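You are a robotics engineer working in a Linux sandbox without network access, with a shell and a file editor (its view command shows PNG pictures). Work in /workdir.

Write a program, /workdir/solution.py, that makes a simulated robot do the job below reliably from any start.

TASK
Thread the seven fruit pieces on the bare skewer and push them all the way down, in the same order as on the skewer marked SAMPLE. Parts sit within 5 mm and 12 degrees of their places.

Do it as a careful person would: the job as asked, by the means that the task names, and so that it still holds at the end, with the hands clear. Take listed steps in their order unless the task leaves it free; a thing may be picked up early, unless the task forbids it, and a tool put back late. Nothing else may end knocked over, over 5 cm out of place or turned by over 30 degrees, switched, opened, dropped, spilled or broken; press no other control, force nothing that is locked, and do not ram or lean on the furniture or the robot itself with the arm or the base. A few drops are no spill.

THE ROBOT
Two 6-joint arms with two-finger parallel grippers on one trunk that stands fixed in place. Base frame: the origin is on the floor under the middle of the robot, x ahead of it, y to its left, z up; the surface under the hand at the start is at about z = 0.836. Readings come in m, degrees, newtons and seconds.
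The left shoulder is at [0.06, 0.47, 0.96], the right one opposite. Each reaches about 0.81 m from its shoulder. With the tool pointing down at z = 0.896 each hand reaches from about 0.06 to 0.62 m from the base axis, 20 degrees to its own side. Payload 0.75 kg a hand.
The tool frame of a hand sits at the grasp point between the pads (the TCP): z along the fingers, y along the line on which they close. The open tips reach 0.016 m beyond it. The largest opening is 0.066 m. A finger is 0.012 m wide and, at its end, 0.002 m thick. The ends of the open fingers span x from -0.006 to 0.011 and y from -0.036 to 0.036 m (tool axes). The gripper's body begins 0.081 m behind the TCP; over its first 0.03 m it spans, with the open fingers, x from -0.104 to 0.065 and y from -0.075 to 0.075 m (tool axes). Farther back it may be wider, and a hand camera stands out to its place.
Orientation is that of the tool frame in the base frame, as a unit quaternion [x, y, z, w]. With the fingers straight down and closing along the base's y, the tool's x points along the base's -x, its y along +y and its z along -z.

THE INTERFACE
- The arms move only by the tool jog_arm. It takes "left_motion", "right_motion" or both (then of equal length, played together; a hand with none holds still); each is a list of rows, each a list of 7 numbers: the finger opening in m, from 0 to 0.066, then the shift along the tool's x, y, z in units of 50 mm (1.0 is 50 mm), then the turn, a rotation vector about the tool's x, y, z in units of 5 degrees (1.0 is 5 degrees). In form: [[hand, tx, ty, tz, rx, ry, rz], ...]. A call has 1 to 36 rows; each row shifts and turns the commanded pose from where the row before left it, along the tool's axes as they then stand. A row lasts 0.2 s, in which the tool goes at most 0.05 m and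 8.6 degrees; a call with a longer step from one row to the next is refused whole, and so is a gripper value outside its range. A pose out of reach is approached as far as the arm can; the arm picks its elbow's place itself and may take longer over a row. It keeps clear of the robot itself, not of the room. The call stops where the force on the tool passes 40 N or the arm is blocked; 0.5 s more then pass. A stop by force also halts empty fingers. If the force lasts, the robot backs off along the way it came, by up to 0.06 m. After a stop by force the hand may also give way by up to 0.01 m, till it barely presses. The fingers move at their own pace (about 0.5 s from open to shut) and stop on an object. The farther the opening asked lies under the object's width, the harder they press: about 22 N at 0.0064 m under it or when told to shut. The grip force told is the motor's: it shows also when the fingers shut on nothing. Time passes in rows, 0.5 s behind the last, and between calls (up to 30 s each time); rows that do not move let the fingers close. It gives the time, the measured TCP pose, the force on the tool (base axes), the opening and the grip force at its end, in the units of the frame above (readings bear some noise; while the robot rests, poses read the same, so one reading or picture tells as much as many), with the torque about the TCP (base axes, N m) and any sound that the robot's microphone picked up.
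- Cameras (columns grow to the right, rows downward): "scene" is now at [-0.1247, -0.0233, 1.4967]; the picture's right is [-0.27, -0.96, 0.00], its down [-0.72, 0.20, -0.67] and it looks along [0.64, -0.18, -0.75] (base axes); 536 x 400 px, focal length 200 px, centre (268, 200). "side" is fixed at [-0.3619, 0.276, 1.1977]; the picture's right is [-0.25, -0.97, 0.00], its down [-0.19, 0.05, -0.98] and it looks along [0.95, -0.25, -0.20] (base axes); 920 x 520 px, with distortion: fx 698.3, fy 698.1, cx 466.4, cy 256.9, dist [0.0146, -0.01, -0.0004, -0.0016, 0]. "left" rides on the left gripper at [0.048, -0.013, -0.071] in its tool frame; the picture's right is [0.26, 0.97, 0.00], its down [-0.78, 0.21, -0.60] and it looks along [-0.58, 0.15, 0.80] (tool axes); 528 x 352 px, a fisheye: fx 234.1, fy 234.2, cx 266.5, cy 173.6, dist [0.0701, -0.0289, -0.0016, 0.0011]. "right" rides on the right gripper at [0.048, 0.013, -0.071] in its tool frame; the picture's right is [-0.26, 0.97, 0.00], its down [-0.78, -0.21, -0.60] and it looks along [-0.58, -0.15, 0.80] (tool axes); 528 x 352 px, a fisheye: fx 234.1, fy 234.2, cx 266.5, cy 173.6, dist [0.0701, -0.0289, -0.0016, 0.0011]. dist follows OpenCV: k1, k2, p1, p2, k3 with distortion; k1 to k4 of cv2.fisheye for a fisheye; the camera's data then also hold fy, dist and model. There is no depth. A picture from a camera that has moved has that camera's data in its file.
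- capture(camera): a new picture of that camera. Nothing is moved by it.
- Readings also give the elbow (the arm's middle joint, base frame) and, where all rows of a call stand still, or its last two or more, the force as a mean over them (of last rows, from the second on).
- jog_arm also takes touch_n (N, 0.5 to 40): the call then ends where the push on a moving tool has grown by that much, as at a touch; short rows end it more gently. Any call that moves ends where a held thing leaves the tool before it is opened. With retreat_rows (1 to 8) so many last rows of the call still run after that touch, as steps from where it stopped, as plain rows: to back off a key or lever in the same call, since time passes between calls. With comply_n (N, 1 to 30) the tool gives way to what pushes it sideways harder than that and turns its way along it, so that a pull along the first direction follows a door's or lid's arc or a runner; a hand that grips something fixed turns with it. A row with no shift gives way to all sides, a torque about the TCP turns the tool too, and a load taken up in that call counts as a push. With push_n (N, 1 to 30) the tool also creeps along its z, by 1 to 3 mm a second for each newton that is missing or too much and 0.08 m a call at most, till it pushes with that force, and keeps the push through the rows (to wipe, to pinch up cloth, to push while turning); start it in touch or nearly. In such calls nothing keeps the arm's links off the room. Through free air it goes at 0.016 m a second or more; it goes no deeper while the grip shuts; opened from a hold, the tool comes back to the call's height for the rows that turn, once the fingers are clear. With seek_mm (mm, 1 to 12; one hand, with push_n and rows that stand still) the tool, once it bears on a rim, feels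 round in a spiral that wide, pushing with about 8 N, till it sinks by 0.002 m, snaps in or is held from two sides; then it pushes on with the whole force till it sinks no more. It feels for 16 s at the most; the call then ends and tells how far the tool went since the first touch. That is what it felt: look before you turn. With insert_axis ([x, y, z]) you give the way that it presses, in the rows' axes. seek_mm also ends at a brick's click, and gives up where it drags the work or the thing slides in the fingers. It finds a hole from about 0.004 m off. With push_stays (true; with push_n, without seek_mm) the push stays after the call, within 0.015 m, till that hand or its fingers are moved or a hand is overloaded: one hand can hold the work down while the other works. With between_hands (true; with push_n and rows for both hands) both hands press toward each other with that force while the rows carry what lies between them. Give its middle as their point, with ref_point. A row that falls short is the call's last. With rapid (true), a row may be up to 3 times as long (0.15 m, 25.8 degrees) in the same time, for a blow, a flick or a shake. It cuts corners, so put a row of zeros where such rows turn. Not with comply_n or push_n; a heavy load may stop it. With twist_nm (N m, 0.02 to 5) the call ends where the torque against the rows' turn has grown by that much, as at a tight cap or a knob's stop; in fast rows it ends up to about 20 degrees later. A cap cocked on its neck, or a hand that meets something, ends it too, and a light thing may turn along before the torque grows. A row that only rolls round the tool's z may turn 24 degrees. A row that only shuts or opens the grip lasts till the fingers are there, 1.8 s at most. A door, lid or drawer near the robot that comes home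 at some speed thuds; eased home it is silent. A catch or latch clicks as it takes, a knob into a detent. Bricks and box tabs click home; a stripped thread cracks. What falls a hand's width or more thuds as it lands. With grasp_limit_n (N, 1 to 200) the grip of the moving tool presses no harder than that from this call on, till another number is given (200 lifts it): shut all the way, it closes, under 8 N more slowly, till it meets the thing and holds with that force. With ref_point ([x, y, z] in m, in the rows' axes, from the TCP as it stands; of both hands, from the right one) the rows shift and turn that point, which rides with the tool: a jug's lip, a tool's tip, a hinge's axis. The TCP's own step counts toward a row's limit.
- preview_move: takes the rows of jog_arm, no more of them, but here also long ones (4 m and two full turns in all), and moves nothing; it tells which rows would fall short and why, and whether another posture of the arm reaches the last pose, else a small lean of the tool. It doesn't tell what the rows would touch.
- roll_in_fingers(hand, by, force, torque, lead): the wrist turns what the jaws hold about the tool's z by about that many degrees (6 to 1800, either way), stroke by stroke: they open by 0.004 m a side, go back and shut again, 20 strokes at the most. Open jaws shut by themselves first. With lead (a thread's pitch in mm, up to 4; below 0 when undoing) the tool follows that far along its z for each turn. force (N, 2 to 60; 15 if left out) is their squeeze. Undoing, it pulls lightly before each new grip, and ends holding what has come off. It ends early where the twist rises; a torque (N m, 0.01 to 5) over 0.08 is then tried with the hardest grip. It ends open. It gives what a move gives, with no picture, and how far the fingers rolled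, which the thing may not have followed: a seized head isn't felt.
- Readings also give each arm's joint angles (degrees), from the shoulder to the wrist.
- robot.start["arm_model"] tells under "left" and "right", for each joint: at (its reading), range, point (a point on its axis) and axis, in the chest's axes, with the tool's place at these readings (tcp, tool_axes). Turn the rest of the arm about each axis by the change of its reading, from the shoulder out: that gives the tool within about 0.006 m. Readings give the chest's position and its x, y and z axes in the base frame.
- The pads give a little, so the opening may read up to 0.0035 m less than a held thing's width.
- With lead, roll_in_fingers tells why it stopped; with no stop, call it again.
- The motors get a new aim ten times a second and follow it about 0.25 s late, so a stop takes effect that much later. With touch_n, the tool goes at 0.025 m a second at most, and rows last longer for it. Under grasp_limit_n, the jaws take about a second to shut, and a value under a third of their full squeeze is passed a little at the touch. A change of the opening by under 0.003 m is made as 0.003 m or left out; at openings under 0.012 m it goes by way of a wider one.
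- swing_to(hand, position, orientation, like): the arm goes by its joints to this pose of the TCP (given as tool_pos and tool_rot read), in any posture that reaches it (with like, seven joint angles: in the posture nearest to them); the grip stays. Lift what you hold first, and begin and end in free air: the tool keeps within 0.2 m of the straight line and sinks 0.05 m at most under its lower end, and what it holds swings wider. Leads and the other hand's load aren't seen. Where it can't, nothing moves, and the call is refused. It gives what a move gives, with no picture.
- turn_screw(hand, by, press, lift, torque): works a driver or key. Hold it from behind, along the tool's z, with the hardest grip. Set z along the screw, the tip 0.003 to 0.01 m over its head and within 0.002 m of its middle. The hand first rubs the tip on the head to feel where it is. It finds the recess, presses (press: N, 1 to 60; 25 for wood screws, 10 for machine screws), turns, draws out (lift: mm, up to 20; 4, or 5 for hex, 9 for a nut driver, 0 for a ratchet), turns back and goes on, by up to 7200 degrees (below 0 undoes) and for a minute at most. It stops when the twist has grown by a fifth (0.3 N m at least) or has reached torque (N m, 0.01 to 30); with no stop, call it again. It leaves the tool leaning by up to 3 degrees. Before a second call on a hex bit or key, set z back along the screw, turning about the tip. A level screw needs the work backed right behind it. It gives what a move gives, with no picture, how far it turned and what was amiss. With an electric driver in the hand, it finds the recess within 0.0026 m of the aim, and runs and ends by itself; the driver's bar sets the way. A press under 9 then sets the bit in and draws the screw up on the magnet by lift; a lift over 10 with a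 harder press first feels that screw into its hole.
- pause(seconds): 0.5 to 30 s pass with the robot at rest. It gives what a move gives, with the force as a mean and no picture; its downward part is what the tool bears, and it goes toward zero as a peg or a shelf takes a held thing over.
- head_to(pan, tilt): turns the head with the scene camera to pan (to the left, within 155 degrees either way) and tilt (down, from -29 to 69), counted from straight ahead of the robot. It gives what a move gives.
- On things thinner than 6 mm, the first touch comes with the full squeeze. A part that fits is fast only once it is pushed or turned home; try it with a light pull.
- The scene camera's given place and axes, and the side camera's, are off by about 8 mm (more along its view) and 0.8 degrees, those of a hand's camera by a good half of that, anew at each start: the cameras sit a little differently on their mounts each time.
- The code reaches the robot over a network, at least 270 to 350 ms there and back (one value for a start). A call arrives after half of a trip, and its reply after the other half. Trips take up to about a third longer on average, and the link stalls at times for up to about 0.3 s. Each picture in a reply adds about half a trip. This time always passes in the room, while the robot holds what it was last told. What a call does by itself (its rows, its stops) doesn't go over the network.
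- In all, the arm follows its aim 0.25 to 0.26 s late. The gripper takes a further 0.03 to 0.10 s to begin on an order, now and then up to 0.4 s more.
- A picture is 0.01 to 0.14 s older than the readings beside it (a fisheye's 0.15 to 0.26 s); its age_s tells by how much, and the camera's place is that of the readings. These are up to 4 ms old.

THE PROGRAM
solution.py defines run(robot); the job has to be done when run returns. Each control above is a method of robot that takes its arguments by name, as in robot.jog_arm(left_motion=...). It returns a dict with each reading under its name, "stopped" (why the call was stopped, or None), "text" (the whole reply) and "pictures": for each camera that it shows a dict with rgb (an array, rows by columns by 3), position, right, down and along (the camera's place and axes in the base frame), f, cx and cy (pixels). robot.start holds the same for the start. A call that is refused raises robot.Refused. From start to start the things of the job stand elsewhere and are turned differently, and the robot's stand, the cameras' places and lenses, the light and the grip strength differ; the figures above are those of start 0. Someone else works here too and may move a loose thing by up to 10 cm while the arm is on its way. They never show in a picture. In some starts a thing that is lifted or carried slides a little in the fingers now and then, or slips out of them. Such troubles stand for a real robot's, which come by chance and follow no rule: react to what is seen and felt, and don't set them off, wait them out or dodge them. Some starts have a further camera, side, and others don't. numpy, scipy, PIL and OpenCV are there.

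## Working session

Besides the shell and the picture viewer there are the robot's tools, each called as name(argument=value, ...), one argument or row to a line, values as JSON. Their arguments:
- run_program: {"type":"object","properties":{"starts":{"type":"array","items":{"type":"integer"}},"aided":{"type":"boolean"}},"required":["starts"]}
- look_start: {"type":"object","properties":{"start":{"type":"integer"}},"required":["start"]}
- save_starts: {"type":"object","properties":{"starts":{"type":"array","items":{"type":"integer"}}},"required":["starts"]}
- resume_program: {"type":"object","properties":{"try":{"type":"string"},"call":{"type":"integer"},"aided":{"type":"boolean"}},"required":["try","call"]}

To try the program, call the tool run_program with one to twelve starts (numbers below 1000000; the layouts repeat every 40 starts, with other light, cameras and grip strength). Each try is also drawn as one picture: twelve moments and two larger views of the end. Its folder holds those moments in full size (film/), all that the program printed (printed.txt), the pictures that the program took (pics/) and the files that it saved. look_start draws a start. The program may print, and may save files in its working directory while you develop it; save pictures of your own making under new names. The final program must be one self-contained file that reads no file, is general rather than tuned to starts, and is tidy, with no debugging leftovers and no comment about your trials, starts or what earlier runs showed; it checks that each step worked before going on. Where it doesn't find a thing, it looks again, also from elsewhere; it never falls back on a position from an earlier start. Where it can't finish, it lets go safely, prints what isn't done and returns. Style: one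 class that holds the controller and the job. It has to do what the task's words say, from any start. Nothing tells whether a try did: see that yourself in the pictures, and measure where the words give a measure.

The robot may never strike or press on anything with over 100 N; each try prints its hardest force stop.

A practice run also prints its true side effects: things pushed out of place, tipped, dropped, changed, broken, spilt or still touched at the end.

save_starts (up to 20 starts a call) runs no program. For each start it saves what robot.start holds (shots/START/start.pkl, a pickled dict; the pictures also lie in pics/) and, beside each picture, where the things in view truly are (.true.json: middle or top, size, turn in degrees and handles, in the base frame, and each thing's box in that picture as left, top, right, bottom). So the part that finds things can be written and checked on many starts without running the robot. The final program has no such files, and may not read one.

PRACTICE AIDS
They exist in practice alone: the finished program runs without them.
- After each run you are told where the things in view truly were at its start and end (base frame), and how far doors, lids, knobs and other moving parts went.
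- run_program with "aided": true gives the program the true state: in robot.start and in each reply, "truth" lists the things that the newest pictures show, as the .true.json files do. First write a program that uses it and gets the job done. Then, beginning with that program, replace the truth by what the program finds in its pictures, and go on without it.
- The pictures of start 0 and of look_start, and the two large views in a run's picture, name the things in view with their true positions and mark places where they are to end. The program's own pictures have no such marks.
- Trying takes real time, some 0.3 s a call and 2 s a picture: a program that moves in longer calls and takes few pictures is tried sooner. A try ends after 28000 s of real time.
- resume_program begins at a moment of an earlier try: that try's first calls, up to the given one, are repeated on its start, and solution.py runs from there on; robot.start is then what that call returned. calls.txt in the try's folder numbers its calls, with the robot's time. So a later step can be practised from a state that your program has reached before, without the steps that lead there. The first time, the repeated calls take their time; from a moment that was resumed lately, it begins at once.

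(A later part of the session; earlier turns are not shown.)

```bash
cd /workdir/dev && wc -l p*.py c3.py dev_tail* && cat p0_head.py p1_motion.py
```

```text
    94 p0_head.py
   335 p1_motion.py
   298 p1_old.py
    96 p2_old.py
   109 p2_vision.py
   287 p3_pieces.py
   195 p4_survey.py
   379 p5_job.py
    43 c3.py
    36 dev_tail.py
  1872 total
"""Threads seven fruit pieces on the bare skewer, in the order of the sample.

The right hand threads. The left hand passes on pieces that the right one cannot take as they lie,
and its camera watches the skewer's tip from the side. The arms' readings are only good to a
centimetre, so whatever has to be exact is measured in the pictures, relative to the fingers.
"""
from types import SimpleNamespace as Record

import cv2
import numpy as np
from scipy.ndimage import gaussian_filter
from scipy.sparse.csgraph import dijkstra
from scipy.spatial.distance import cdist
from scipy.spatial.transform import Rotation

UP = np.array([0.0, 0.0, 1.0])
HANDS = ("left", "right")
OTHER = {"left": "right", "right": "left"}
COUNT = 7
MOST_STEPS = 160

# Heights and sizes, in metres.
TABLE_Z = 0.840
BOARD_Z = 0.848
BOARD_SIZE = np.array([0.19, 0.20])
LYING_Z = 0.854
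DOME_Z = 0.870
DOME_TOP_Z = 0.905
DOME_PROFILE = np.array([[61, 842], [59, 868], [56, 880], [48, 890], [41, 898], [24, 905]]) / 1000
TIP_Z = 1.070
THICKNESS = 0.019
WIDE_OPEN = 0.066

# Joints, from the waist to the wrist's roll. They are soft: each gives way to its load, and
# friction holds it short of its aim.
JOINTS = [0, 1, 3, 4, 5, 6]
MIRROR = {"left": np.array([-1, 1, 1, -1, 1, -1]), "right": np.ones(6)}
LINK_WEIGHTS = np.array([2.3, 0.6, 0.5])
SOFTNESS = np.radians([0.0, 1.0, 2.0, 3.5, 3.5, 0.0])
PLAY = np.radians([0.25, 0.1, 0.15, 0.15, 0.15, 0.2])
PLAY_PER_SAG = 0.52
READING_ERRORS = np.radians([1.2, 1.2, 1.2, 3.0, 2.0, 3.0])

# The hand as balls (x, y, z, radius) in tool axes; a finger's y counts from its pad.
FINGER_BALLS = np.array([[0.002, 0.001, 0.011, 0.006], [0.002, 0.005, -0.003, 0.008],
                         [0.002, 0.010, -0.022, 0.013], [0.002, 0.020, -0.052, 0.022]])
BODY_BALLS = np.array([[0.0, -0.052, -0.100, 0.028], [0.0, 0.052, -0.100, 0.028],
                       [0.0, 0.0, -0.110, 0.040], [0.046, 0.0, -0.084, 0.024],
                       [-0.070, 0.0, -0.110, 0.036], [0.0, 0.0, -0.160, 0.045],
                       [0.0, 0.0, -0.205, 0.045]])
PARKING = {"left": np.array([0.24, 0.34, 1.10]), "right": np.array([0.25, -0.40, 1.13])}

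# Where a piece's middle belongs in the fingers, and the corner of the fingertips that pushes.
HOLD_POINT = np.array([0.003, 0.0, 0.0125])
PUSH_POINT = np.array([0.0079, 0.0, 0.0150])
THREADING_LEANS = np.radians(np.arange(16, 61, 2))
PUSH_LEANS = np.radians([62, 66, 58, 70])
PUSH_OPENING = 0.015
SQUEEZE = 8

# Views of the table. First from above the skewers: x, y, heading and lean. Then aimed at places
# round the board's middle: x, y, heading off the arm's own line, lean and distance.
HIGH_VIEWS = [(0.30, -0.28, 0.0, 0.07), (0.37, -0.22, 0.0, 0.26), (0.35, -0.09, 0.44, 0.28), (0.29, -0.08, 0.0, 0.1)]
TABLE_VIEWS = {"right": [(-0.07, -0.10, 0.0, 0.35, 0.27), (0.06, -0.10, -0.44, 0.58, 0.25),
                         (-0.02, 0.0, 0.44, 0.7, 0.27), (-0.07, -0.14, -0.6, 0.73, 0.22)],
               "left": [(-0.07, 0.08, 0.0, 0.21, 0.27), (0.06, 0.08, 0.44, 0.44, 0.25),
                        (0.07, -0.04, -0.26, 0.66, 0.24), (-0.07, -0.06, 0.44, 0.38, 0.27),
                        (-0.02, 0.06, -0.6, 0.6, 0.25), (0.0, -0.14, 0.0, 0.52, 0.27)]}

# Where the cameras are meant to sit on the hands, in tool axes.
EYE = {"left": np.array([0.048, -0.0128, -0.071]), "right": np.array([0.048, 0.0128, -0.071])}
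EYE_ANGLES = {"left": [-104.82, 36.66, 180], "right": [-75.18, 36.66, 180]}

# A finger's outline as its own camera sees it, in tool axes with y counted from the pad.
FINGER_EDGE = np.array([[13.0, 13.8, -11.5], [7.9, 0.3, 16.3], [-2.2, 0.0, 15.7], [-22.4, 5.5, -41.0]]) / 1000
FINGER_BACK = np.array([[-32, 9, -60], [-10, 60, -70], [20, 50, -48], [19, 30, -30]]) / 1000

# The fruit: outline round the hole, and colour as (red - green, yellow - blue) of the logarithms.
HALF_HEIGHT = 0.0092
SQUARE = 0.013 * np.array([[1, 1], [-1, 1], [-1, -1], [1, -1]])
WEDGE = np.array([[16.2, 0], [12.4, 16.1], [-14.9, 7.7], [-14.9, -7.7], [12.4, -16.1]]) / 1000
ROUND = 0.015 * np.array([[np.cos(a), np.sin(a)] for a in np.arange(16) * np.pi / 8])
FRUITS = {"watermelon": Record(outline=SQUARE, colour=np.array([0.95, 0.55]), width=0.026, grips=4),
          "honeydew": Record(outline=SQUARE, colour=np.array([-0.2, 0.6]), width=0.026, grips=4),
          "pineapple": Record(outline=WEDGE, colour=np.array([0.2, 1.1]), width=0.031, grips=2),
          "banana": Record(outline=ROUND, colour=np.array([0.06, 0.35]), width=0.030, grips=72)}
WOOD = np.array([0.2, 0.55])

# How far sightings are trusted: the quality that chance gives, and their errors in radians and metres.
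LEAST_QUALITY = {"dome": 0.25, "banana": 0.25, "watermelon": 0.65, "honeydew": 0.65, "pineapple": 0.65}
NEAR_QUALITY = {"banana": 0.3, "watermelon": 0.6, "honeydew": 0.6, "pineapple": 0.6}
SHAFT_QUALITY = 0.08
SIGHTING_ERROR = 0.007
HEIGHT_ERROR = 0.004


class FruitSkewering:
    """The controller and the job."""

    class Setback(Exception):
        """A step did not work out; the job looks again and goes on from what it finds."""

    def __init__(self, robot):
        self.robot = robot
        self.state = robot.start
        self.arm = {hand: self.describe_arm(hand) for hand in HANDS}
        self.skewer = self.sample = self.board = self.order = None
        self.pieces, self.decoys, self.sightings, self.unsearched = [], [], [], []
        self.margin = 0.03
        self.far_x = 0.75
        self.threaded = 0
        self.unpushed = None
        self.disparity = np.zeros(3)
        self.random = np.random.default_rng(0)

    # ------------------------------------------------------------------ kinematics

    @staticmethod
    def spin(axis, angle):
        """Rotation matrices about a coordinate axis (0, 1 or 2), for any array of angles."""
        angle = np.asarray(angle, float)
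        i, j = (axis + 1) % 3, (axis + 2) % 3
        turn = np.zeros(angle.shape + (3, 3))
        turn[..., axis, axis] = 1
        turn[..., i, i] = turn[..., j, j] = np.cos(angle)
        turn[..., j, i] = np.sin(angle)
        turn[..., i, j] = -np.sin(angle)
        return turn

    @staticmethod
    def unit(v):
        return v / (np.linalg.norm(v, axis=-1, keepdims=True) + 1e-12)

    def tool_axes(self, heading, lean):
        """The tool pointing down, leant by `lean` toward the compass direction `heading`."""
        return self.spin(2, heading) @ self.spin(1, np.pi - lean)

    def describe_arm(self, hand):
        model = self.state["arm_model"][hand]
        points = np.array(model["point"])[JOINTS]
        upper = points[2] - points[1]
        arm = Record(shoulder=points[1] + self.state["chest position"],
                     upper=np.linalg.norm(upper),
                     crook=np.arctan2(np.hypot(*upper[:2]), upper[2]) - np.radians(model["at"][1]),
                     fore=np.linalg.norm(points[4] - points[2]),
                     hand=np.linalg.norm(model["tcp"] - points[4]),
                     limits=np.radians(np.array(model["range"])[JOINTS]),
                     offset=np.zeros(6), way=np.ones(6), aim=None, goal=None, claims=[],
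                     in_step=False, grip=WIDE_OPEN, holds=None, tint=np.zeros(3), eye=EYE[hand],
                     eye_axes=Rotation.from_euler("ZXZ", EYE_ANGLES[hand], degrees=True).as_matrix())
        return arm

    def links(self, hand, q):
        """Elbow, wrist, TCP and tool axes for any array of joint angles."""
        arm, q = self.arm[hand], np.asarray(q)
        waist = self.spin(2, q[..., 0])
        elbow = arm.shoulder + arm.upper * (waist @ self.spin(1, q[..., 1] + arm.crook))[..., 2]
        fore = waist @ self.spin(1, q[..., 1] + q[..., 2])
        wrist = elbow + arm.fore * fore[..., 2]
        axes = fore @ self.spin(2, q[..., 3]) @ self.spin(1, q[..., 4]) @ self.spin(2, q[..., 5])
        return elbow, wrist, wrist + arm.hand * axes[..., 2], axes

    def solve(self, hand, tcp, axes):
        """Elbow-up joint angles for any array of poses; NaN where a pose is out of reach."""
        arm = self.arm[hand]
        reach = np.asarray(tcp) - arm.hand * axes[..., 2] - arm.shoulder
        span = np.linalg.norm(reach, axis=-1)
        span = np.where((span < 0.985 * (arm.upper + arm.fore)) & (span > 0.15), span, np.nan)
        bend = np.arccos((span ** 2 - arm.upper ** 2 - arm.fore ** 2) / (2 * arm.upper * arm.fore))
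        raised = np.arctan2(arm.fore * np.sin(bend), arm.upper + arm.fore * np.cos(bend))
        upper = np.arctan2(np.hypot(reach[..., 0], reach[..., 1]), reach[..., 2]) - raised
        waist = np.arctan2(reach[..., 1], reach[..., 0])
        rest = np.swapaxes(self.spin(2, waist) @ self.spin(1, upper + bend), -1, -2) @ axes
        roll = np.arctan2(rest[..., 1, 2], rest[..., 0, 2])
        rest = self.spin(2, -roll) @ rest
        q = np.stack([waist, upper - arm.crook, bend + arm.crook, roll,
                      np.arctan2(rest[..., 0, 2], rest[..., 2, 2]),
                      np.arctan2(rest[..., 1, 0], rest[..., 1, 1])], -1)
        inside = (q > arm.limits[:, 0] + 0.08) & (q < arm.limits[:, 1] - 0.08)
        return np.where(inside.all(-1, keepdims=True), q, np.nan)

    def joints(self, hand):
        """The joint readings, sharpened by the finer reading of the tool's place, and corrected."""
        q = np.radians(np.array(self.state[hand + "_joint angles"])[JOINTS]) * MIRROR[hand]
        tcp = self.links(hand, q + 1e-4 * np.vstack([np.zeros(6), np.eye(6)]))[2]
        slope = (tcp[1:] - tcp[0]).T / 1e-4
        return q + np.linalg.pinv(slope) @ (self.state[hand + "_tool_pos"] - tcp[0]) + self.arm[hand].offset

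    def pose(self, hand):
        return self.links(hand, self.joints(hand))[2:]

    @staticmethod
    def handy(q):
        """Whether joint angles keep off the stretched wrist, round which the forearm whirls."""
        return (q[..., 4] > 0.22) & (np.abs(q[..., 3]) < 2.3) & (np.abs(q[..., 5]) < 2.9)

    def heading_to(self, hand, point):
        away = point - self.arm[hand].shoulder
        return np.arctan2(away[..., 1], away[..., 0])

    # ------------------------------------------------------------------ keeping clear

    def balls(self, hand, q, opening):
        """Centres and radii of balls that cover the arm; the first nine are the fingers and their load."""
        elbow, wrist, tcp, axes = self.links(hand, q)
        finger = FINGER_BALLS + [0, opening / 2, 0, 0]
        held = self.arm[hand].holds
        load = np.r_[held.centre, 0.018] if held else finger[0]
        local = np.vstack([finger, finger * [1, -1, 1, 1], load, BODY_BALLS])
        centres = [tcp[..., None, :] + local[:, :3] @ np.swapaxes(axes, -1, -2)]
        for end, shares in ((wrist, [0, 0.2, 0.4, 0.6, 0.8]), (self.arm[hand].shoulder, [0.25, 0.5])):
            centres.append(elbow[..., None, :] + np.array(shares)[:, None] * (end - elbow)[..., None, :])
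        return np.concatenate(centres, -2), np.r_[local[:, 3], [0.045] * 7]

    def posts(self, skip=()):
        """What stands on the table, as round-topped posts: x, y, height of the top's centre, radius."""
        posts = [[*piece.centre, 0.019] for piece in self.pieces if not any(piece is s for s in skip)]
        for dome in (self.skewer, self.sample):
            if dome is not None:
                posts.append([*dome.centre[:2], 0.848, 0.065])
                if not any(dome is s for s in skip):
                    posts.append([*dome.centre[:2], TIP_Z, 0.008])
                    posts.append([*dome.centre[:2], dome.filled_to - 0.012, 0.024])
        return np.array(posts).reshape(-1, 4)

    def clearance(self, hand, q, opening=None, skip=(), alone=False, leeway=0.0):
        """The smallest gap between the arm and all else, for any array of joint angles."""
        if opening is None:
            opening = self.state[hand + "_grip_width"]
        centres, radii = self.balls(hand, np.nan_to_num(q), opening)
        x, z = centres[..., 0], centres[..., 2]
        fingers = np.arange(len(radii)) < 9
        gaps = [z - radii - BOARD_Z + np.where(fingers, leeway, 0.005),
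                np.maximum(self.far_x - x, z - 1.0) - radii + fingers * leeway,
                np.maximum(self.far_x + 0.1 - x, z - 1.3) - radii]
        for *top, radius in self.posts(skip):
            away = centres - top
            away[..., 2] = np.maximum(away[..., 2], 0)
            gaps.append(np.linalg.norm(away, axis=-1) - radius - radii - self.margin)
        other = OTHER[hand]
        for angles in [] if alone else [self.joints(other), *self.arm[other].claims]:
            others, other_radii = self.balls(other, angles, self.state[other + "_grip_width"])
            apart = np.linalg.norm(centres[..., None, :] - others, axis=-1) - other_radii
            gaps.append(apart.min(-1) - radii - 0.01 - self.margin)
        return np.where(np.isnan(q).any(-1), -1.0, np.min(gaps, axis=(0, -1)))

    def unease(self, hand, tcp, axes, rises, opening, skip=()):
        """How awkward it is to go through poses at these rises; infinite where it cannot be done."""
        q = self.solve(hand, tcp + np.multiply.outer(rises, UP + 0 * tcp), axes)
        hard = self.clearance(hand, q, opening, [*skip, *self.pieces], True, 0.03).min(0)
        soft = self.clearance(hand, q, opening, skip, True, 0.03).min(0)
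        cost = (0.6 * np.square(q[..., 3]).max(0) + np.square(np.minimum(hard - 0.025, 0) / 0.012)
                + np.square(np.minimum(soft - 0.005, 0) / 0.005))
        return np.where((hard > 0.004) & self.handy(q).all(0), cost, np.inf)

    def route(self, hand, goal):
        """Corners of a short way to the joint angles `goal` that keeps well clear, except at its ends."""
        ends = np.array([self.arm[hand].goal, goal])
        tcp, axes = self.links(hand, ends)[2:]
        end_gaps = self.clearance(hand, ends)

        def clear(q):
            away = np.linalg.norm(self.links(hand, q)[2][:, None] - tcp, axis=-1)
            return self.clearance(hand, q) > np.minimum((end_gaps - 0.003 + 0.2 * away).min(1), wanted)

        for wanted, count in ((0.03, 0), (0.03, 40), (0.018, 90), (0.008, 160)):
            changes = self.random.normal(0, 1, (count, 5)) * self.random.uniform(0, 1, (count, 1))
            changes[:, 2] = np.abs(changes[:, 2])
            changes = np.vstack([changes * [0.1, 0.1, 0.22, 0.6, 0.4], np.outer([0.03, 0.07, 0.15, 0.25], np.eye(5)[2])])
            stops = self.solve(hand, tcp[:, None] + changes[:, :3],
                               self.spin(2, changes[:, 3]) @ axes[:, None] @ self.spin(1, changes[:, 4])).reshape(-1, 6)
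            stops = stops[self.handy(stops)]
            stops = np.vstack([ends, stops[clear(stops)]])
            places = self.links(hand, stops)[2]
            lengths = np.maximum(cdist(places, places), 0.25 * cdist(stops, stops)) + 0.01
            passed = set()
            for _ in range(60 + 3 * count):
                total, before = dijkstra(lengths, indices=1, return_predecessors=True)
                if total[0] > 3:
                    break
                way = [0]
                while way[-1] != 1:
                    way.append(before[way[-1]])
                for leg in zip(way, way[1:]):
                    if leg not in passed and not clear(self.resample(hand, stops[list(leg)], 0.012)).all():
                        lengths[leg] = lengths[leg[::-1]] = 9
                        break
                    passed.add(leg)
                else:
                    return stops[way]
        raise self.Setback(f"no clear way for the {hand} arm")

    def lengths(self, hand, corners):
        """The running length of a way; turns count like shifts of the same duration."""
        shifts = np.linalg.norm(np.diff(self.links(hand, corners)[2], axis=0), axis=-1)
        turns = np.linalg.norm(np.diff(corners, axis=0), axis=-1)
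        return np.r_[0, np.cumsum(np.maximum(shifts, 0.25 * turns) + 1e-9)]

    def resample(self, hand, corners, step, eased=False):
        along = self.lengths(hand, corners)
        shares = np.linspace(0, 1, int(np.ceil(along[-1] / step)) + 1 + 2 * eased)[1:]
        if eased:
            shares = shares - 0.6 * np.sin(2 * np.pi * shares) / (2 * np.pi)
        return np.stack([np.interp(shares * along[-1], along, angles) for angles in corners.T], -1)

    # ------------------------------------------------------------------ moving

    def slack(self, hand, q, way):
        """What has to be asked beyond the angles `q`: against weight, friction and false readings."""
        near = q[..., None, :] + 1e-4 * np.vstack([np.zeros(6), np.eye(6)])
        energy = np.stack(self.links(hand, near)[:3], -1)[..., 2, :] @ LINK_WEIGHTS
        sag = SOFTNESS * (energy[..., 1:] - energy[..., :1]) / 1e-4
        return sag + way * (PLAY + PLAY_PER_SAG * np.abs(sag)) - self.arm[hand].offset

    def guess_aim(self, hand):
        """Rows count from the commanded pose, which is not told; this is the best guess at it."""
        arm = self.arm[hand]
        arm.goal = self.joints(hand)
        arm.aim = self.links(hand, arm.goal + self.slack(hand, arm.goal, np.zeros(6)))[2:]
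        arm.in_step = False

    def get_in_step(self, hand):
        """Makes the commanded pose known again. The hand has to be in free air."""
        arm = self.arm[hand]
        like = np.zeros(7)
        like[JOINTS] = np.degrees((arm.goal - arm.offset) * MIRROR[hand])
        try:
            self.state = self.robot.swing_to(hand=hand, position=arm.aim[0].tolist(), like=like.tolist(),
                                             orientation=Rotation.from_matrix(arm.aim[1]).as_quat().tolist())
            arm.in_step = not self.state["stopped"]
        except self.robot.Refused:
            arm.in_step = False

    def follow(self, hand, path, opening=None, **options):
        """Moves through the joint angles `path`, one row each."""
        arm = self.arm[hand]
        if np.isnan(path).any():
            raise self.Setback(f"out of the {hand} arm's reach")
        arm.grip = arm.grip if opening is None else float(np.clip(opening, 0, WIDE_OPEN))
        ways, farthest = [], arm.goal
        for q in path:
            arm.way = np.where((q - farthest) * arm.way < -0.001, -arm.way, arm.way)
            farthest = np.where((q - farthest) * arm.way > 0, q, farthest)
            ways.append(arm.way)
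        rows = []
        for tcp, axes in zip(*self.links(hand, path + self.slack(hand, path, np.array(ways)))[2:]):
            shift = arm.aim[1].T @ (tcp - arm.aim[0]) / 0.05
            turn = Rotation.from_matrix(arm.aim[1].T @ axes).as_rotvec()
            parts = int(max(np.linalg.norm(shift) / 0.98, np.linalg.norm(turn) / np.radians(8.4))) + 1
            for part in range(parts):
                along = Rotation.from_rotvec(-turn * part / parts).apply(shift / parts)
                rows.append([arm.grip, *along.tolist(), *(np.degrees(turn) / parts / 5).tolist()])
            arm.aim = tcp, axes
        arm.goal = path[-1]
        for first in range(0, len(rows), 36):
            self.state = self.robot.jog_arm(**{hand + "_motion": rows[first:first + 36]}, **options)
            if self.state["stopped"]:
                self.guess_aim(hand)
                raise self.Setback(f"the {hand} arm stopped: {self.state['stopped']}")
        if np.linalg.norm(self.pose(hand)[0] - self.links(hand, arm.goal)[2]) > 0.03:
            self.guess_aim(hand)
            raise self.Setback(f"the {hand} arm fell short")

    def goal_pose(self, hand):
        return self.links(hand, self.arm[hand].goal)[2:]

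    def travel(self, hand, tcp, axes, opening=None):
        """Goes to a pose by a clear way."""
        arm = self.arm[hand]
        goal = self.solve(hand, tcp, axes)
        if np.isnan(goal).any():
            raise self.Setback(f"out of the {hand} arm's reach")
        if np.abs(goal - arm.goal).max() > 1e-3 or opening not in (None, arm.grip):
            step = 0.018 if arm.holds else 0.03
            self.follow(hand, self.resample(hand, self.route(hand, goal), step, eased=True), opening)
        if not arm.in_step and self.clearance(hand, goal) > 0.025 and tcp[2] > 0.95:
            self.get_in_step(hand)

    def glide(self, hand, shift, step=0.008, opening=None, **options):
        """Shifts the tool along a straight line."""
        tcp, axes = self.goal_pose(hand)
        shares = np.linspace(0, 1, int(np.ceil(np.linalg.norm(shift) / step)) + 1)[1:, None]
        path = self.solve(hand, tcp + shares * shift, axes[None])
        self.follow(hand, path, opening, **options)

    def settle(self, hand, tcp, axes, within, opening=None):
        """Comes to rest at a pose nearby, from above, so that no joint reverses on the way down."""
        arm, aim = self.arm[hand], tcp
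        for _ in range(5):
            goal, above = self.solve(hand, aim + np.outer([0, 0.012], UP), axes[None])
            if np.isnan([goal, above]).any():
                raise self.Setback(f"out of the {hand} arm's reach")
            way = np.where(np.abs(goal - above) > 0.0012, np.sign(goal - above), [1, -1, 1, 1, -1, 1])
            run_up = way * np.maximum(np.abs(above - goal), 0.012)
            there = self.resample(hand, np.array([arm.goal, goal - run_up]), 0.015)
            self.follow(hand, np.vstack([there, goal - np.outer([1, 1, 0.5, 0], run_up)]), opening)
            miss = tcp - self.pose(hand)[0]
            if np.linalg.norm(miss * [1, 1, 0.5]) < within:
                break
            aim = aim + 0.9 * miss

    def set_fingers(self, hand, opening):
        still = np.tile(self.arm[hand].goal, (6 if opening == 0 else 3, 1))
        self.follow(hand, still, opening, grasp_limit_n=SQUEEZE)
        return self.state[hand + "_grip_width"]

    def vantage(self, hand, target, heading, lean, distance, ahead=0.2, alone=False):
        """The clear pose nearest to the one asked for from which the camera has the target in view."""
        changes = self.random.normal(0, 1, (4000, 3)) * np.linspace(0, 1.6, 4000)[:, None]
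        axes = self.tool_axes(self.heading_to(hand, target) + heading + 0.5 * changes[:, 0], lean + 0.25 * changes[:, 1])
        sight = np.outer(distance * np.exp(0.2 * changes[:, 2]), [-np.sin(ahead), 0, np.cos(ahead)])
        tcp = target - np.einsum("pij,pj->pi", axes, self.arm[hand].eye + sight)
        q = self.solve(hand, tcp, axes)
        clear = (self.clearance(hand, q, WIDE_OPEN, alone=alone) > 0.025) & (tcp[:, 2] > 0.91) & self.handy(q)
        cost = np.where(clear, np.square(changes).sum(1) + np.square(np.maximum(np.abs(q[:, 3]) - 1, 0)), np.inf)
        return Record(tcp=tcp[cost.argmin()], axes=axes[cost.argmin()], cost=cost.min())

    def park(self, hand):
        place = PARKING[hand]
        self.travel(hand, place, self.tool_axes(self.heading_to(hand, place), 0.3))

    def rise_from_start(self):
        """Tips both arms back at the shoulder, which lifts the fingers over the skewers."""
        for hand in HANDS:
            self.guess_aim(hand)
            path = self.arm[hand].goal - np.outer(np.linspace(0.01, 0.3, 30), np.eye(6)[1])
            high = self.links(hand, path)[2][:, 2] > 1.125
            self.follow(hand, path[np.linspace(0, max(high.argmax(), 3), 4).astype(int)], WIDE_OPEN)
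            self.get_in_step(hand)
```

```bash
cd /workdir/dev && cat p2_vision.py p3_pieces.py
```

```text
    # ------------------------------------------------------------------ pictures

    def look(self, hand):
        """A new picture of a hand's camera, with the pose from which it was taken."""
        picture = self.robot.capture(camera=hand)["pictures"][hand]
        view = Record(hand=hand, reading=self.joints(hand) - self.arm[hand].offset,
                      opening=self.state[hand + "_grip_width"], rgb=np.asarray(picture["rgb"], np.float32),
                      focal=np.array([picture["f"], picture["fy"]]), middle=np.array([picture["cx"], picture["cy"]]),
                      dist=picture["dist"])
        return self.develop(view)

    def move_camera(self, hand, *how):
        """Takes the empty hand to where it has a target in view; `how` is as for `vantage`."""
        vantage = self.vantage(hand, *how)
        if np.isinf(vantage.cost):
            raise self.Setback(f"no clear view for the {hand} camera")
        self.travel(hand, vantage.tcp, vantage.axes, WIDE_OPEN)

    def glance(self, hand, *how):
        self.move_camera(hand, *how)
        return self.look(hand)

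    def view_table(self, place, distance):
        """A picture of a place on the table, by the right hand unless the left gets a much better one."""
        how = place, self.random.normal(0, 0.25), 0.4, distance
        hand = min(HANDS, key=lambda name: self.vantage(name, *how, alone=True).cost + 2 * (name == "left"))
        self.park(OTHER[hand])
        return self.glance(hand, *how)

    def develop(self, view):
        """Places the camera, and turns the picture into lightness and two colour channels."""
        arm = self.arm[view.hand]
        view.tcp, view.tool = self.links(view.hand, view.reading + arm.offset)[2:]
        view.origin, view.axes = view.tcp + view.tool @ arm.eye, view.tool @ arm.eye_axes
        red, green, blue = np.log(cv2.GaussianBlur(view.rgb, (0, 0), 0.7) + 8).transpose(2, 0, 1)
        view.shades = np.dstack([(red + green + blue) / 3, red - green, (red + green) / 2 - blue])
        view.shades -= arm.tint.astype(np.float32)
        rows, columns = np.indices(red.shape)
        free = (np.hypot(columns - view.middle[0], rows - view.middle[1]) < 256).astype(np.uint8)
        for side in (1, -1):
            corners = (np.vstack([FINGER_EDGE, FINGER_BACK]) + [0, view.opening / 2, 0]) * [1, side, 1]
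            rim = np.linspace(corners, np.roll(corners, -1, 0), 6, axis=1).reshape(-1, 3)
            cv2.fillPoly(free, [self.project(view, view.tcp + rim @ view.tool.T).round().astype(np.int32)], 0)
        view.free = cv2.erode(free, np.ones((5, 5), np.uint8)).astype(np.float32)
        return view

    @staticmethod
    def lens(view, points):
        """Pixels of points that are given in the camera's axes."""
        aside = np.hypot(points[..., 0], points[..., 1]) + 1e-9
        angle = np.arctan2(aside, points[..., 2])
        bent = angle * np.polyval([*view.dist[::-1], 1], np.minimum(angle ** 2, 2))
        return points[..., :2] * (bent / aside)[..., None] * view.focal + view.middle

    def project(self, view, points):
        return self.lens(view, (points - view.origin) @ view.axes)

    @staticmethod
    def pick(image, pixels):
        """The image's values at any array of pixels; zero outside it."""
        flat = pixels.reshape(-1, 2).astype(np.float32)
        padded = np.vstack([flat, np.zeros((1024 - len(flat) % 1024, 2), np.float32)])
        values = cv2.remap(image, padded.reshape(-1, 1024, 2), None, cv2.INTER_LINEAR)
        return values.reshape(len(padded), -1)[:len(flat)].reshape(pixels.shape[:-1] + image.shape[2:])

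    def search(self, score, start, spread, rounds=12, count=120):
        """The numbers that score best, by drawing ever closer round the best ones so far."""
        best, centre, cover = np.array(start, float), np.array(start, float), np.diag(np.square(spread))
        for _ in range(rounds):
            trials = centre + self.random.standard_normal((count, len(centre))) @ np.linalg.cholesky(cover).T
            trials[0] = best
            scores = score(trials)
            elite = trials[np.argsort(-scores)[:count // 7]]
            cover = 0.3 * cover + 0.7 * (elite - centre).T @ (elite - centre) / len(elite)
            best, centre = elite[0], elite.mean(0)
        return best, scores.max()

    def calibrate(self, views):
        """Finds where a camera sits on its hand from the fingers, which are dark in all its views."""
        view = views[0]
        arm = self.arm[view.hand]
        brightest = np.max([v.rgb.mean(2) for v in views], 0)
        shares = [np.linspace(0.1, 0.9, count)[:, None] for count in (10, 6, 14)]
        edge = np.vstack([FINGER_EDGE[i] + s * (FINGER_EDGE[i + 1] - FINGER_EDGE[i]) for i, s in enumerate(shares)])
        edge = (edge + [0, view.opening / 2, 0]) * np.array([[1, 1, 1], [1, -1, 1]])[:, None]
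        pixels = self.lens(view, (edge - arm.eye) @ arm.eye_axes)
        along = self.unit(np.concatenate([np.gradient(part, axis=1) for part in np.split(pixels, [10, 16], 1)], 1))
        outward = along[..., ::-1] * np.array([[-1, 1], [1, -1]])[:, None]
        found = np.zeros(6)
        for blur, ceiling, shift, turn in ((5, 120, 0.005, 1e-4), (2, 150, 0.001, 0.004), (0.8, 255, 0.0004, 0.003)):
            image = cv2.GaussianBlur(np.minimum(brightest, ceiling), (0, 0), blur)

            def contrast(trials):
                axes = arm.eye_axes @ Rotation.from_rotvec(trials[:, 3:]).as_matrix()
                at = self.lens(view, (edge - arm.eye - trials[:, None, None, :3]) @ axes[:, None])
                step = self.pick(image, at + 1.2 * blur * outward) - self.pick(image, at - 1.2 * blur * outward)
                return step.mean((1, 2)) - 0.1 * np.square(trials / ([0.005] * 3 + [0.006] * 3)).sum(1)

            found, quality = self.search(contrast, found, [shift] * 3 + [turn] * 3, 16, 200)
        if quality < 25:
            raise self.Setback(f"the {view.hand} camera does not make out its fingers")
        arm.eye, arm.eye_axes = arm.eye + found[:3], arm.eye_axes @ Rotation.from_rotvec(found[3:]).as_matrix()
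        pale = np.vstack([v.shades[(v.rgb.max(2) < 247) & (v.shades[..., 0] > 5) & (v.free > 0), 1:] for v in views])
        counts, edges, _ = np.histogram2d(*pale.T, bins=np.linspace(-0.2, 0.2, 41))
        likely = np.exp(-0.5 * np.square((edges[1:] - 0.005) / 0.07))
        white = np.unravel_index((gaussian_filter(counts, 1.0) * np.outer(likely, likely)).argmax(), counts.shape)
        arm.tint = np.r_[0, edges[list(white)] + 0.005]
        return [self.develop(view) for view in views]

    # ------------------------------------------------------------------ finding fruit

    @staticmethod
    def likeness(shades, kind):
        """How much each pixel has the colour of a fruit, from 0 to 1."""
        colour = FRUITS[kind].colour
        strength = np.linalg.norm(colour)
        along = shades[..., 1:] @ (colour / strength ** 2)
        across = shades[..., 1:] @ (colour[::-1] * [1, -1] / strength)
        like = np.exp(-0.5 * (across / (0.04 + 0.14 * strength * np.abs(along))) ** 2)
        like *= np.clip((along - 0.25) / 0.5, 0, 1) * np.clip(shades[..., 0] - 2.9, 0, 1)
        if kind == "banana":
            like *= np.clip(2.6 - along, 0, 1) * np.clip(2 * (shades[..., 0] - 4.2), 0, 1)
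        return like.astype(np.float32)

    def identify(self, view, centre, spread=0.007):
        """The kind of fruit whose colour a place has, going by its most colourful pixels."""
        pixels = self.project(view, centre + spread * self.random.uniform(-1, 1, (150, 3)))
        shades = self.pick(view.shades, pixels)[self.pick(view.free, pixels) > 0.9]
        shades = shades[shades[:, 0] > 3.9]
        if len(shades) < 30:
            return None
        light, red, yellow = np.median(shades[np.argsort(np.hypot(*shades[:, 1:].T))[len(shades) // 2:]], 0)
        if red > 0.15 + 0.3 * yellow:
            return "watermelon"
        if red < -0.04 - 0.1 * yellow and yellow > 0.08:
            return "honeydew"
        return "pineapple" if yellow > np.interp(light, [4.8, 5.45], [0.62, 0.33]) else "banana"

    def corners(self, kind, centres, axes):
        """The corners of pieces (upper ring, lower ring), then the two mouths of the hole."""
        ring = FRUITS[kind].outline
        local = np.c_[np.vstack([ring, ring, np.zeros((2, 2))]),
                      np.r_[[1] * len(ring), [-1] * len(ring), 1, -1] * HALF_HEIGHT]
        return centres[..., None, :] + local @ np.swapaxes(axes, -1, -2)

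    def match(self, view, layers, kind, centres, axes, reach):
        """How well poses of a piece explain a picture: by its outline, its edges and its hole."""
        ring = FRUITS[kind].outline
        count, i = len(ring), np.arange(len(ring))
        following = (i + 1) % count
        pixels = self.project(view, self.corners(kind, centres, axes))
        eye = np.einsum("pi,pij->pj", view.origin - centres, axes)
        normals = (ring[following] - ring)[:, ::-1] * [1, -1]
        faces = np.c_[eye[:, :2] @ normals.T > (normals * ring).sum(1), eye[:, 2:] * [1, -1] > HALF_HEIGHT]
        on_left = faces[:, np.r_[[count] * count, [count + 1] * count, (i - 1) % count]]
        on_right = faces[:, np.r_[i, i, i]]
        rim = on_left.astype(int) - on_right
        inner = on_left & on_right & (np.arange(3 * count) < (2 * count if count > 4 else 12))
        pose, edge = np.nonzero((rim != 0) | inner)
        rim = rim[pose, edge]
        start = pixels[pose, np.r_[i, count + following, count + i][edge]]
        run = pixels[pose, np.r_[following, count + i, i][edge]] - start
        length = np.linalg.norm(run, axis=1)
        outward = (reach * run[:, ::-1] * [-1, 1] * (np.where(rim, rim, 1) / (length + 1e-6))[:, None])[:, None]
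        shares = np.linspace(0.12, 0.88, 6) if count < 8 else np.array([0.17, 0.5, 0.83])
        spots = start[:, None] + shares[:, None] * run[:, None]
        inside, outside = self.pick(layers, np.stack([spots - outward, spots + outward])).transpose(0, 3, 1, 2)
        contrast = np.sqrt(np.einsum("c...,c->...", np.square(inside[:3] - outside[:3]), [1, 4, 1.5]))
        contrast /= contrast + 0.25
        worth = np.where(rim[:, None], contrast * (0.3 + 0.7 * inside[3]) + 0.5 * (inside[3] - outside[3]),
                         0.6 * (contrast - 0.15) * np.minimum(inside[3], outside[3]))
        free = np.minimum(inside[4], outside[4])
        worth = (free * worth + (1 - free) * 0.3 * np.abs(rim)[:, None]).mean(1)
        outline = np.bincount(pose, worth * length) / np.bincount(pose, np.abs(rim) * length)

        upper = eye[:, 2:] > 0
        mouth = np.where(upper, pixels[:, -2], pixels[:, -1])
        rims = np.where(upper[..., None], pixels[:, :count], pixels[:, count:-2])[:, ::max(1, count // 8)]
        around = mouth[:, None] + 0.5 * ((rims + np.roll(rims, 1, 1)) / 2 - mouth[:, None])
        around, mouth = self.pick(layers, around), self.pick(layers, mouth)
        depth = np.maximum(np.sort(around[..., 0], 1)[:, :2].mean(1) - mouth[:, 0], 0) * mouth[:, 4]
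        return outline + 0.3 * depth / (depth + 0.5)

    def layers(self, view, like, blur):
        layers = np.dstack([view.shades, like, view.free])
        return cv2.GaussianBlur(layers, (0, 0), blur) if blur > 0.3 else layers

    def learn_colour(self, view, kind, centre, axes):
        """Likeness by the colours inside and around a piece's outline in this very picture."""
        inside = np.zeros(view.free.shape, np.uint8)
        hull = cv2.convexHull(self.project(view, self.corners(kind, centre, axes)).round().astype(np.int32))
        cv2.fillConvexPoly(inside, hull, 1)
        outside = cv2.dilate(inside, np.ones((29, 29), np.uint8)) - cv2.dilate(inside, np.ones((9, 9), np.uint8))
        cells = np.clip((view.shades - [2.5, -0.6, -0.3]) / [0.14, 0.045, 0.08], 0, [23, 47, 31]).astype(int)
        cells = np.ravel_multi_index(tuple(cells.transpose(2, 0, 1)), (24, 48, 32))
        shares = []
        for region in (cv2.erode(inside, np.ones((3, 3), np.uint8)), outside):
            counts = np.bincount(cells[region * view.free > 0], minlength=24 * 48 * 32)
            shares.append(gaussian_filter(counts.reshape(24, 48, 32) / (counts.sum() + 1), 1.0).ravel())
        return ((shares[0] + 2e-5) / (shares[0] + shares[1] + 3e-5)).astype(np.float32)[cells]

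    def refine(self, view, layers, kind, centre, axes, reach, size, doubt, rounds):
        """Improves a pose. `doubt(centres, axes)` is what speaks against poses beforehand."""
        ahead = self.unit(centre - view.origin)
        across = self.unit(np.cross(ahead, view.axes[:, 1]))
        basis = np.array([across, np.cross(ahead, across), ahead])

        def poses(trials):
            return centre + trials[..., :3] @ basis, Rotation.from_rotvec(trials[..., 3:]).as_matrix() @ axes

        def score(trials):
            tried = poses(trials)
            return self.match(view, layers, kind, *tried, reach) - doubt(*tried)

        found, quality = self.search(score, np.zeros(6), size * np.array([1, 1, 2.5, 70, 70, 70]), rounds)
        centre, axes = poses(found)
        return Record(kind=kind, centre=centre, axes=axes, quality=quality)

    def fit(self, view, kind, centres, axes, doubt, seeds=4):
        """The pose of a piece that explains a picture best, starting from many rough ones."""
        pixel = np.linalg.norm(centres.mean(0) - view.origin) / view.focal[0]
        reach = max(1.3, 0.0018 / pixel)
        like = self.likeness(view.shades, kind)
        coarse, fine = self.layers(view, like, 0.6 * reach), self.layers(view, like, 0)
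        scores = self.match(view, coarse, kind, centres, axes, reach) - doubt(centres, axes)
        fits = []
        for _ in range(seeds):
            best = scores.argmax()
            fits.append(self.refine(view, coarse, kind, centres[best], axes[best], reach, 0.002, doubt, 7))
            alike = np.abs(np.einsum("pij,ij->pj", axes, axes[best]))[:, [0, 2]].min(1) > 0.85
            scores[alike & (np.linalg.norm(centres - centres[best], axis=1) < 0.008)] = -9
        fits = sorted(fits, key=lambda found: -found.quality)[:1 + seeds // 2]
        fits = [self.refine(view, fine, kind, f.centre, f.axes, 1.3, 0.0009, doubt, 9) for f in fits]
        best = max(fits, key=lambda found: found.quality)
        like = 0.15 * like + 0.85 * self.learn_colour(view, kind, best.centre, best.axes)
        return self.refine(view, self.layers(view, like, 0), kind, best.centre, best.axes, 1.1, 0.0005, doubt, 14)

    def lying_axes(self, count):
        """Random ways for a piece to lie: mostly flat, but also tilted or on its side."""
        draw = self.random
        tilt = np.radians(draw.choice([0, 0, 0, 0, 12, 22, 35, 55, 75, 90], count) + draw.normal(0, 3, count))
        return (self.spin(2, draw.uniform(0, 2 * np.pi, count)) @ self.spin(0, tilt)
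                @ self.spin(2, draw.uniform(0, 2 * np.pi, count)))

    @staticmethod
    def lying_doubt(height, leeway):
        def doubt(centres, axes):
            tilt = np.arccos(np.minimum(np.abs(axes[:, 2, 2]), 1))
            return 0.012 * np.square((centres[:, 2] - height) / leeway) + 0.05 * tilt ** 2 / (tilt ** 2 + 0.04)
        return doubt

    def fit_near(self, view, kind, centre, axes, shift, turn):
        """Fits a piece whose pose is known to within about `shift` and `turn`."""
        def doubt(centres, tried):
            angles = np.maximum(3 - np.einsum("pij,ij->p", tried, axes), 0)
            return 0.012 * (np.square((centres - centre) / shift).sum(1) + angles / turn ** 2)

        turns = Rotation.from_rotvec(self.random.normal(0, 0.6 * turn, (2500, 3))).as_matrix()
        return self.fit(view, kind, centre + self.random.normal(0, 0.6 * shift, (2500, 3)), turns @ axes, doubt, 5)

    def fit_lying(self, view, kind, centre, spread, count=8000, seeds=14):
        centres = centre + self.random.normal(0, 1, (count, 3)) * [spread, spread, 0.003]
        return self.fit(view, kind, centres, self.lying_axes(count), self.lying_doubt(centre[2], 0.01), seeds)

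    def hole_depth(self, view, mouths, axes, shade):
        """How much darker each place is than an even face round it that is within `shade` of white."""
        ring = 0.58 * np.c_[ROUND, 0 * ROUND[:, 0]][::2] @ axes.T
        ring = self.pick(view.shades[..., 0], self.project(view, mouths[:, None] + ring))
        darkest = self.pick(cv2.erode(view.shades[..., 0], np.ones((2, 2))), self.project(view, mouths))
        white = np.percentile(view.shades[view.free > 0, 0], 97)
        return (ring.min(1) > white - shade) * (ring.min(1) - darkest - 0.5 * np.ptp(ring, axis=1))

    def genuine(self, view, piece):
        """Whether a fit has its kind's colour; a banana, being so plain, also has to show its hole."""
        if self.identify(view, piece.centre) != piece.kind:
            return False
        hole = piece.axes[:, 2]
        mouth = piece.centre + HALF_HEIGHT * hole * np.sign(hole @ (view.origin - piece.centre))
        mouths = mouth + self.random.normal(0, 0.0012, (30, 3))
        return piece.kind != "banana" or self.hole_depth(view, mouths, piece.axes, 0.4).max() > 0.04

    def spot_pieces(self, view, kind):
        """All that might be a piece of this kind on the table, in one picture."""
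        grid = np.mgrid[0.22:self.far_x + 0.03:0.0015, -0.55:0.5:0.0015, LYING_Z:1].reshape(3, -1).T
        grid = grid[np.linalg.norm(grid - view.origin, axis=1) < 1.9 * (view.origin[2] - LYING_Z) + 0.03]
        grid = grid[self.pick(cv2.erode(view.free, np.ones((9, 9))), self.project(view, grid)) > 0.9]
        like = self.likeness(view.shades, kind)
        if kind == "banana":
            grid = grid[self.hole_depth(view, grid + HALF_HEIGHT * UP, np.eye(3), 0.5) > 0.05]
            grid = np.repeat(grid, 6, 0) + self.random.normal(0, [0.0025, 0.0025, 0], (6 * len(grid), 3))
        else:
            grid = grid[self.pick(cv2.GaussianBlur(like, (0, 0), 3), self.project(view, grid)) > 0.25]
        for post in self.posts(skip=self.pieces):
            away = grid - view.origin
            along = np.clip(away[:, :2] @ (post[:2] - view.origin[:2]) / np.square(away[:, :2]).sum(1), 0, 1)
            away = view.origin + along[:, None] * away - post[:3]
            grid = grid[np.hypot(np.hypot(away[:, 0], away[:, 1]), np.maximum(away[:, 2], 0)) > post[3] * (post[3] > 0.01)]
        if len(grid) == 0:
            return []
        centres = grid[self.random.integers(len(grid), size=min(5 * len(grid), 24000))]
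        axes, doubt = self.lying_axes(len(centres)), self.lying_doubt(LYING_Z, 0.006)
        layers = self.layers(view, like, 0.8)
        scores = np.concatenate([self.match(view, layers, kind, centres[i:i + 4000], axes[i:i + 4000], 1.5)
                                 for i in range(0, len(centres), 4000)]) - doubt(centres, axes)
        found = []
        while len(found) < 5 and scores.max() > 0.1:
            seed = centres[scores.argmax()]
            apart = np.linalg.norm(centres - seed, axis=1)
            if self.identify(view, seed) == kind:
                near = np.argsort(np.where(apart < 0.01, -scores, 9))[:min(60, (apart < 0.01).sum())]
                found.append(self.fit(view, kind, centres[near], axes[near], doubt, 2))
            scores[apart < 0.024] = -9
        return [piece for piece in found if self.genuine(view, piece)]

    # ------------------------------------------------------------------ finding the skewers

    def spot_domes(self, view):
        """The pineapple halves in a picture: large, deep yellow and round."""
        rind = np.clip((view.shades[..., 2] - 0.5) / 0.3, 0, 1) * (np.abs(view.shades[..., 1] - 0.1) < 0.35)
        layers = cv2.GaussianBlur(np.dstack([rind, view.free]).astype(np.float32), (0, 0), 1.5)
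        turn = np.linspace(0, 2 * np.pi, 28, endpoint=False)[:, None]

        def score(places):
            feet = np.c_[places, np.zeros(len(places))][:, None]
            ahead = self.unit(feet + DOME_Z * UP - view.origin)
            across = self.unit(np.cross(ahead, UP))
            outward = np.cos(turn) * across + np.sin(turn) * np.cross(across, ahead) - 0.2 * ahead
            level = np.hypot(outward[..., :1], outward[..., 1:2])
            radius, height = DOME_PROFILE[(level * DOME_PROFILE[:, 0] + outward[..., 2:] * DOME_PROFILE[:, 1]).argmax(-1)].T
            rim = feet + np.dstack([outward[..., :2] / level * radius.T[..., None], height.T])
            core, inside, outside = [self.pick(layers, self.project(view, rim + s * outward)) for s in (-0.03, -0.004, 0.005)]
            seen = inside[..., 1] * outside[..., 1]
            edge = (seen * (inside[..., 0] - outside[..., 0])).sum(1) / np.maximum(seen.sum(1), 20)
            return edge * (core[..., 0] * core[..., 1]).sum(1) / (core[..., 1].sum(1) + 1)

        places = np.mgrid[0.25:0.68:0.006, -0.6:0.3:0.006].reshape(2, -1).T
        scores, found = score(places), []
        while len(found) < 3 and scores.max() > 0.25:
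            xy, quality = self.search(score, places[scores.argmax()], [0.003, 0.003], 5, 60)
            found.append(Record(kind="dome", centre=np.r_[xy, DOME_Z], quality=quality))
            scores[np.linalg.norm(places - xy, axis=1) < 0.1] = 0
        return found

    def find_shaft(self, view, low, reach):
        """The plane through the camera and the skewer's bare part above `low`: its normal, and how sure."""
        foot = self.skewer.centre * [1, 1, 0]
        across = self.unit(np.cross(UP, foot - view.origin))
        heights = np.linspace(low, TIP_Z - 0.012, 60)
        seen = self.pick(view.free, self.project(view, foot + np.outer(heights, UP))) > 0.9
        if seen.sum() < 8:
            return across, 0.0
        heights = np.linspace(heights[seen].min(), heights[seen].max(), 45)
        layers = np.dstack([view.shades, view.free])
        bar = np.array([-0.0031, -0.001, 0.001, 0.0031])

        def score(trials):
            sides = trials[:, :1] + trials[:, 1:] * (heights - heights.mean())
            spots = foot + (sides[..., None] + bar)[..., None] * across + np.outer(heights, UP)[:, None]
            values = self.pick(layers, self.project(view, spots))
            steps = np.sqrt(np.square(values[:, :, [1, 2], :3] - values[:, :, [0, 3], :3]) @ [1, 6, 2])
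            steps = np.sqrt((steps / (steps + 0.2)).prod(-1))
            wood = np.exp(-0.5 * np.square((values[:, :, 1:3, 1:3].mean(2) - WOOD) / [0.09, 0.22]).sum(-1))
            free = values[..., 3].min(-1)
            return (free * steps * (0.2 + 0.8 * wood)).sum(1) / np.maximum(free.sum(1), 30) - 8 * trials[:, 1] ** 2

        trials = np.mgrid[-reach:reach:0.0005, -0.04:0.041:0.01].reshape(2, -1).T
        (side, tilt), quality = self.search(score, trials[score(trials).argmax()], [0.0004, 0.008], 6, 60)
        normal = self.unit(np.cross(UP + tilt * across, foot + side * across + heights.mean() * UP - view.origin))
        return normal, quality

    @staticmethod
    def whiteness(view):
        plain = np.exp(-0.5 * np.square(view.shades[..., 1:] / [0.05, 0.09]).sum(2))
        return (plain * np.clip((view.shades[..., 0] - 4.5) / 0.4, 0, 1)).astype(np.float32)

    def spot_board(self, views):
        """The white board's middle and turn, from all these pictures together."""
        side = np.linspace(-0.8, 0.8, 9)
        rim = np.vstack([np.c_[side * 0 + end, side][:, ::order] for end in (1, -1) for order in (1, -1)])
        rim = np.c_[rim * BOARD_SIZE / 2, np.zeros(len(rim))]
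        layers = [cv2.GaussianBlur(np.dstack([self.whiteness(view), view.free]), (0, 0), 2) for view in views]

        def score(trials):
            centres = np.c_[trials[:, :2], np.full(len(trials), BOARD_Z)][:, None]
            ring, total, count = rim @ self.spin(2, -trials[:, 2]), 0, 20
            for view, image in zip(views, layers):
                core, inside, outside = [self.pick(image, self.project(view, centres + s * ring)) for s in (0.5, 0.9, 1.1)]
                seen = inside[..., 1] * outside[..., 1]
                total += (seen * (inside[..., 0] - outside[..., 0] + 0.5 * core[..., 0])).sum(1)
                count += seen.sum(1)
            return total / count

        trials = np.mgrid[0.33:0.62:0.01, -0.15:0.3:0.01, 0:1].reshape(3, -1).T
        found, quality = self.search(score, trials[score(trials).argmax()], [0.006, 0.006, 0.1], 8, 70)
        return Record(centre=np.r_[found[:2], BOARD_Z], axes=self.spin(2, found[2]), quality=quality)
```

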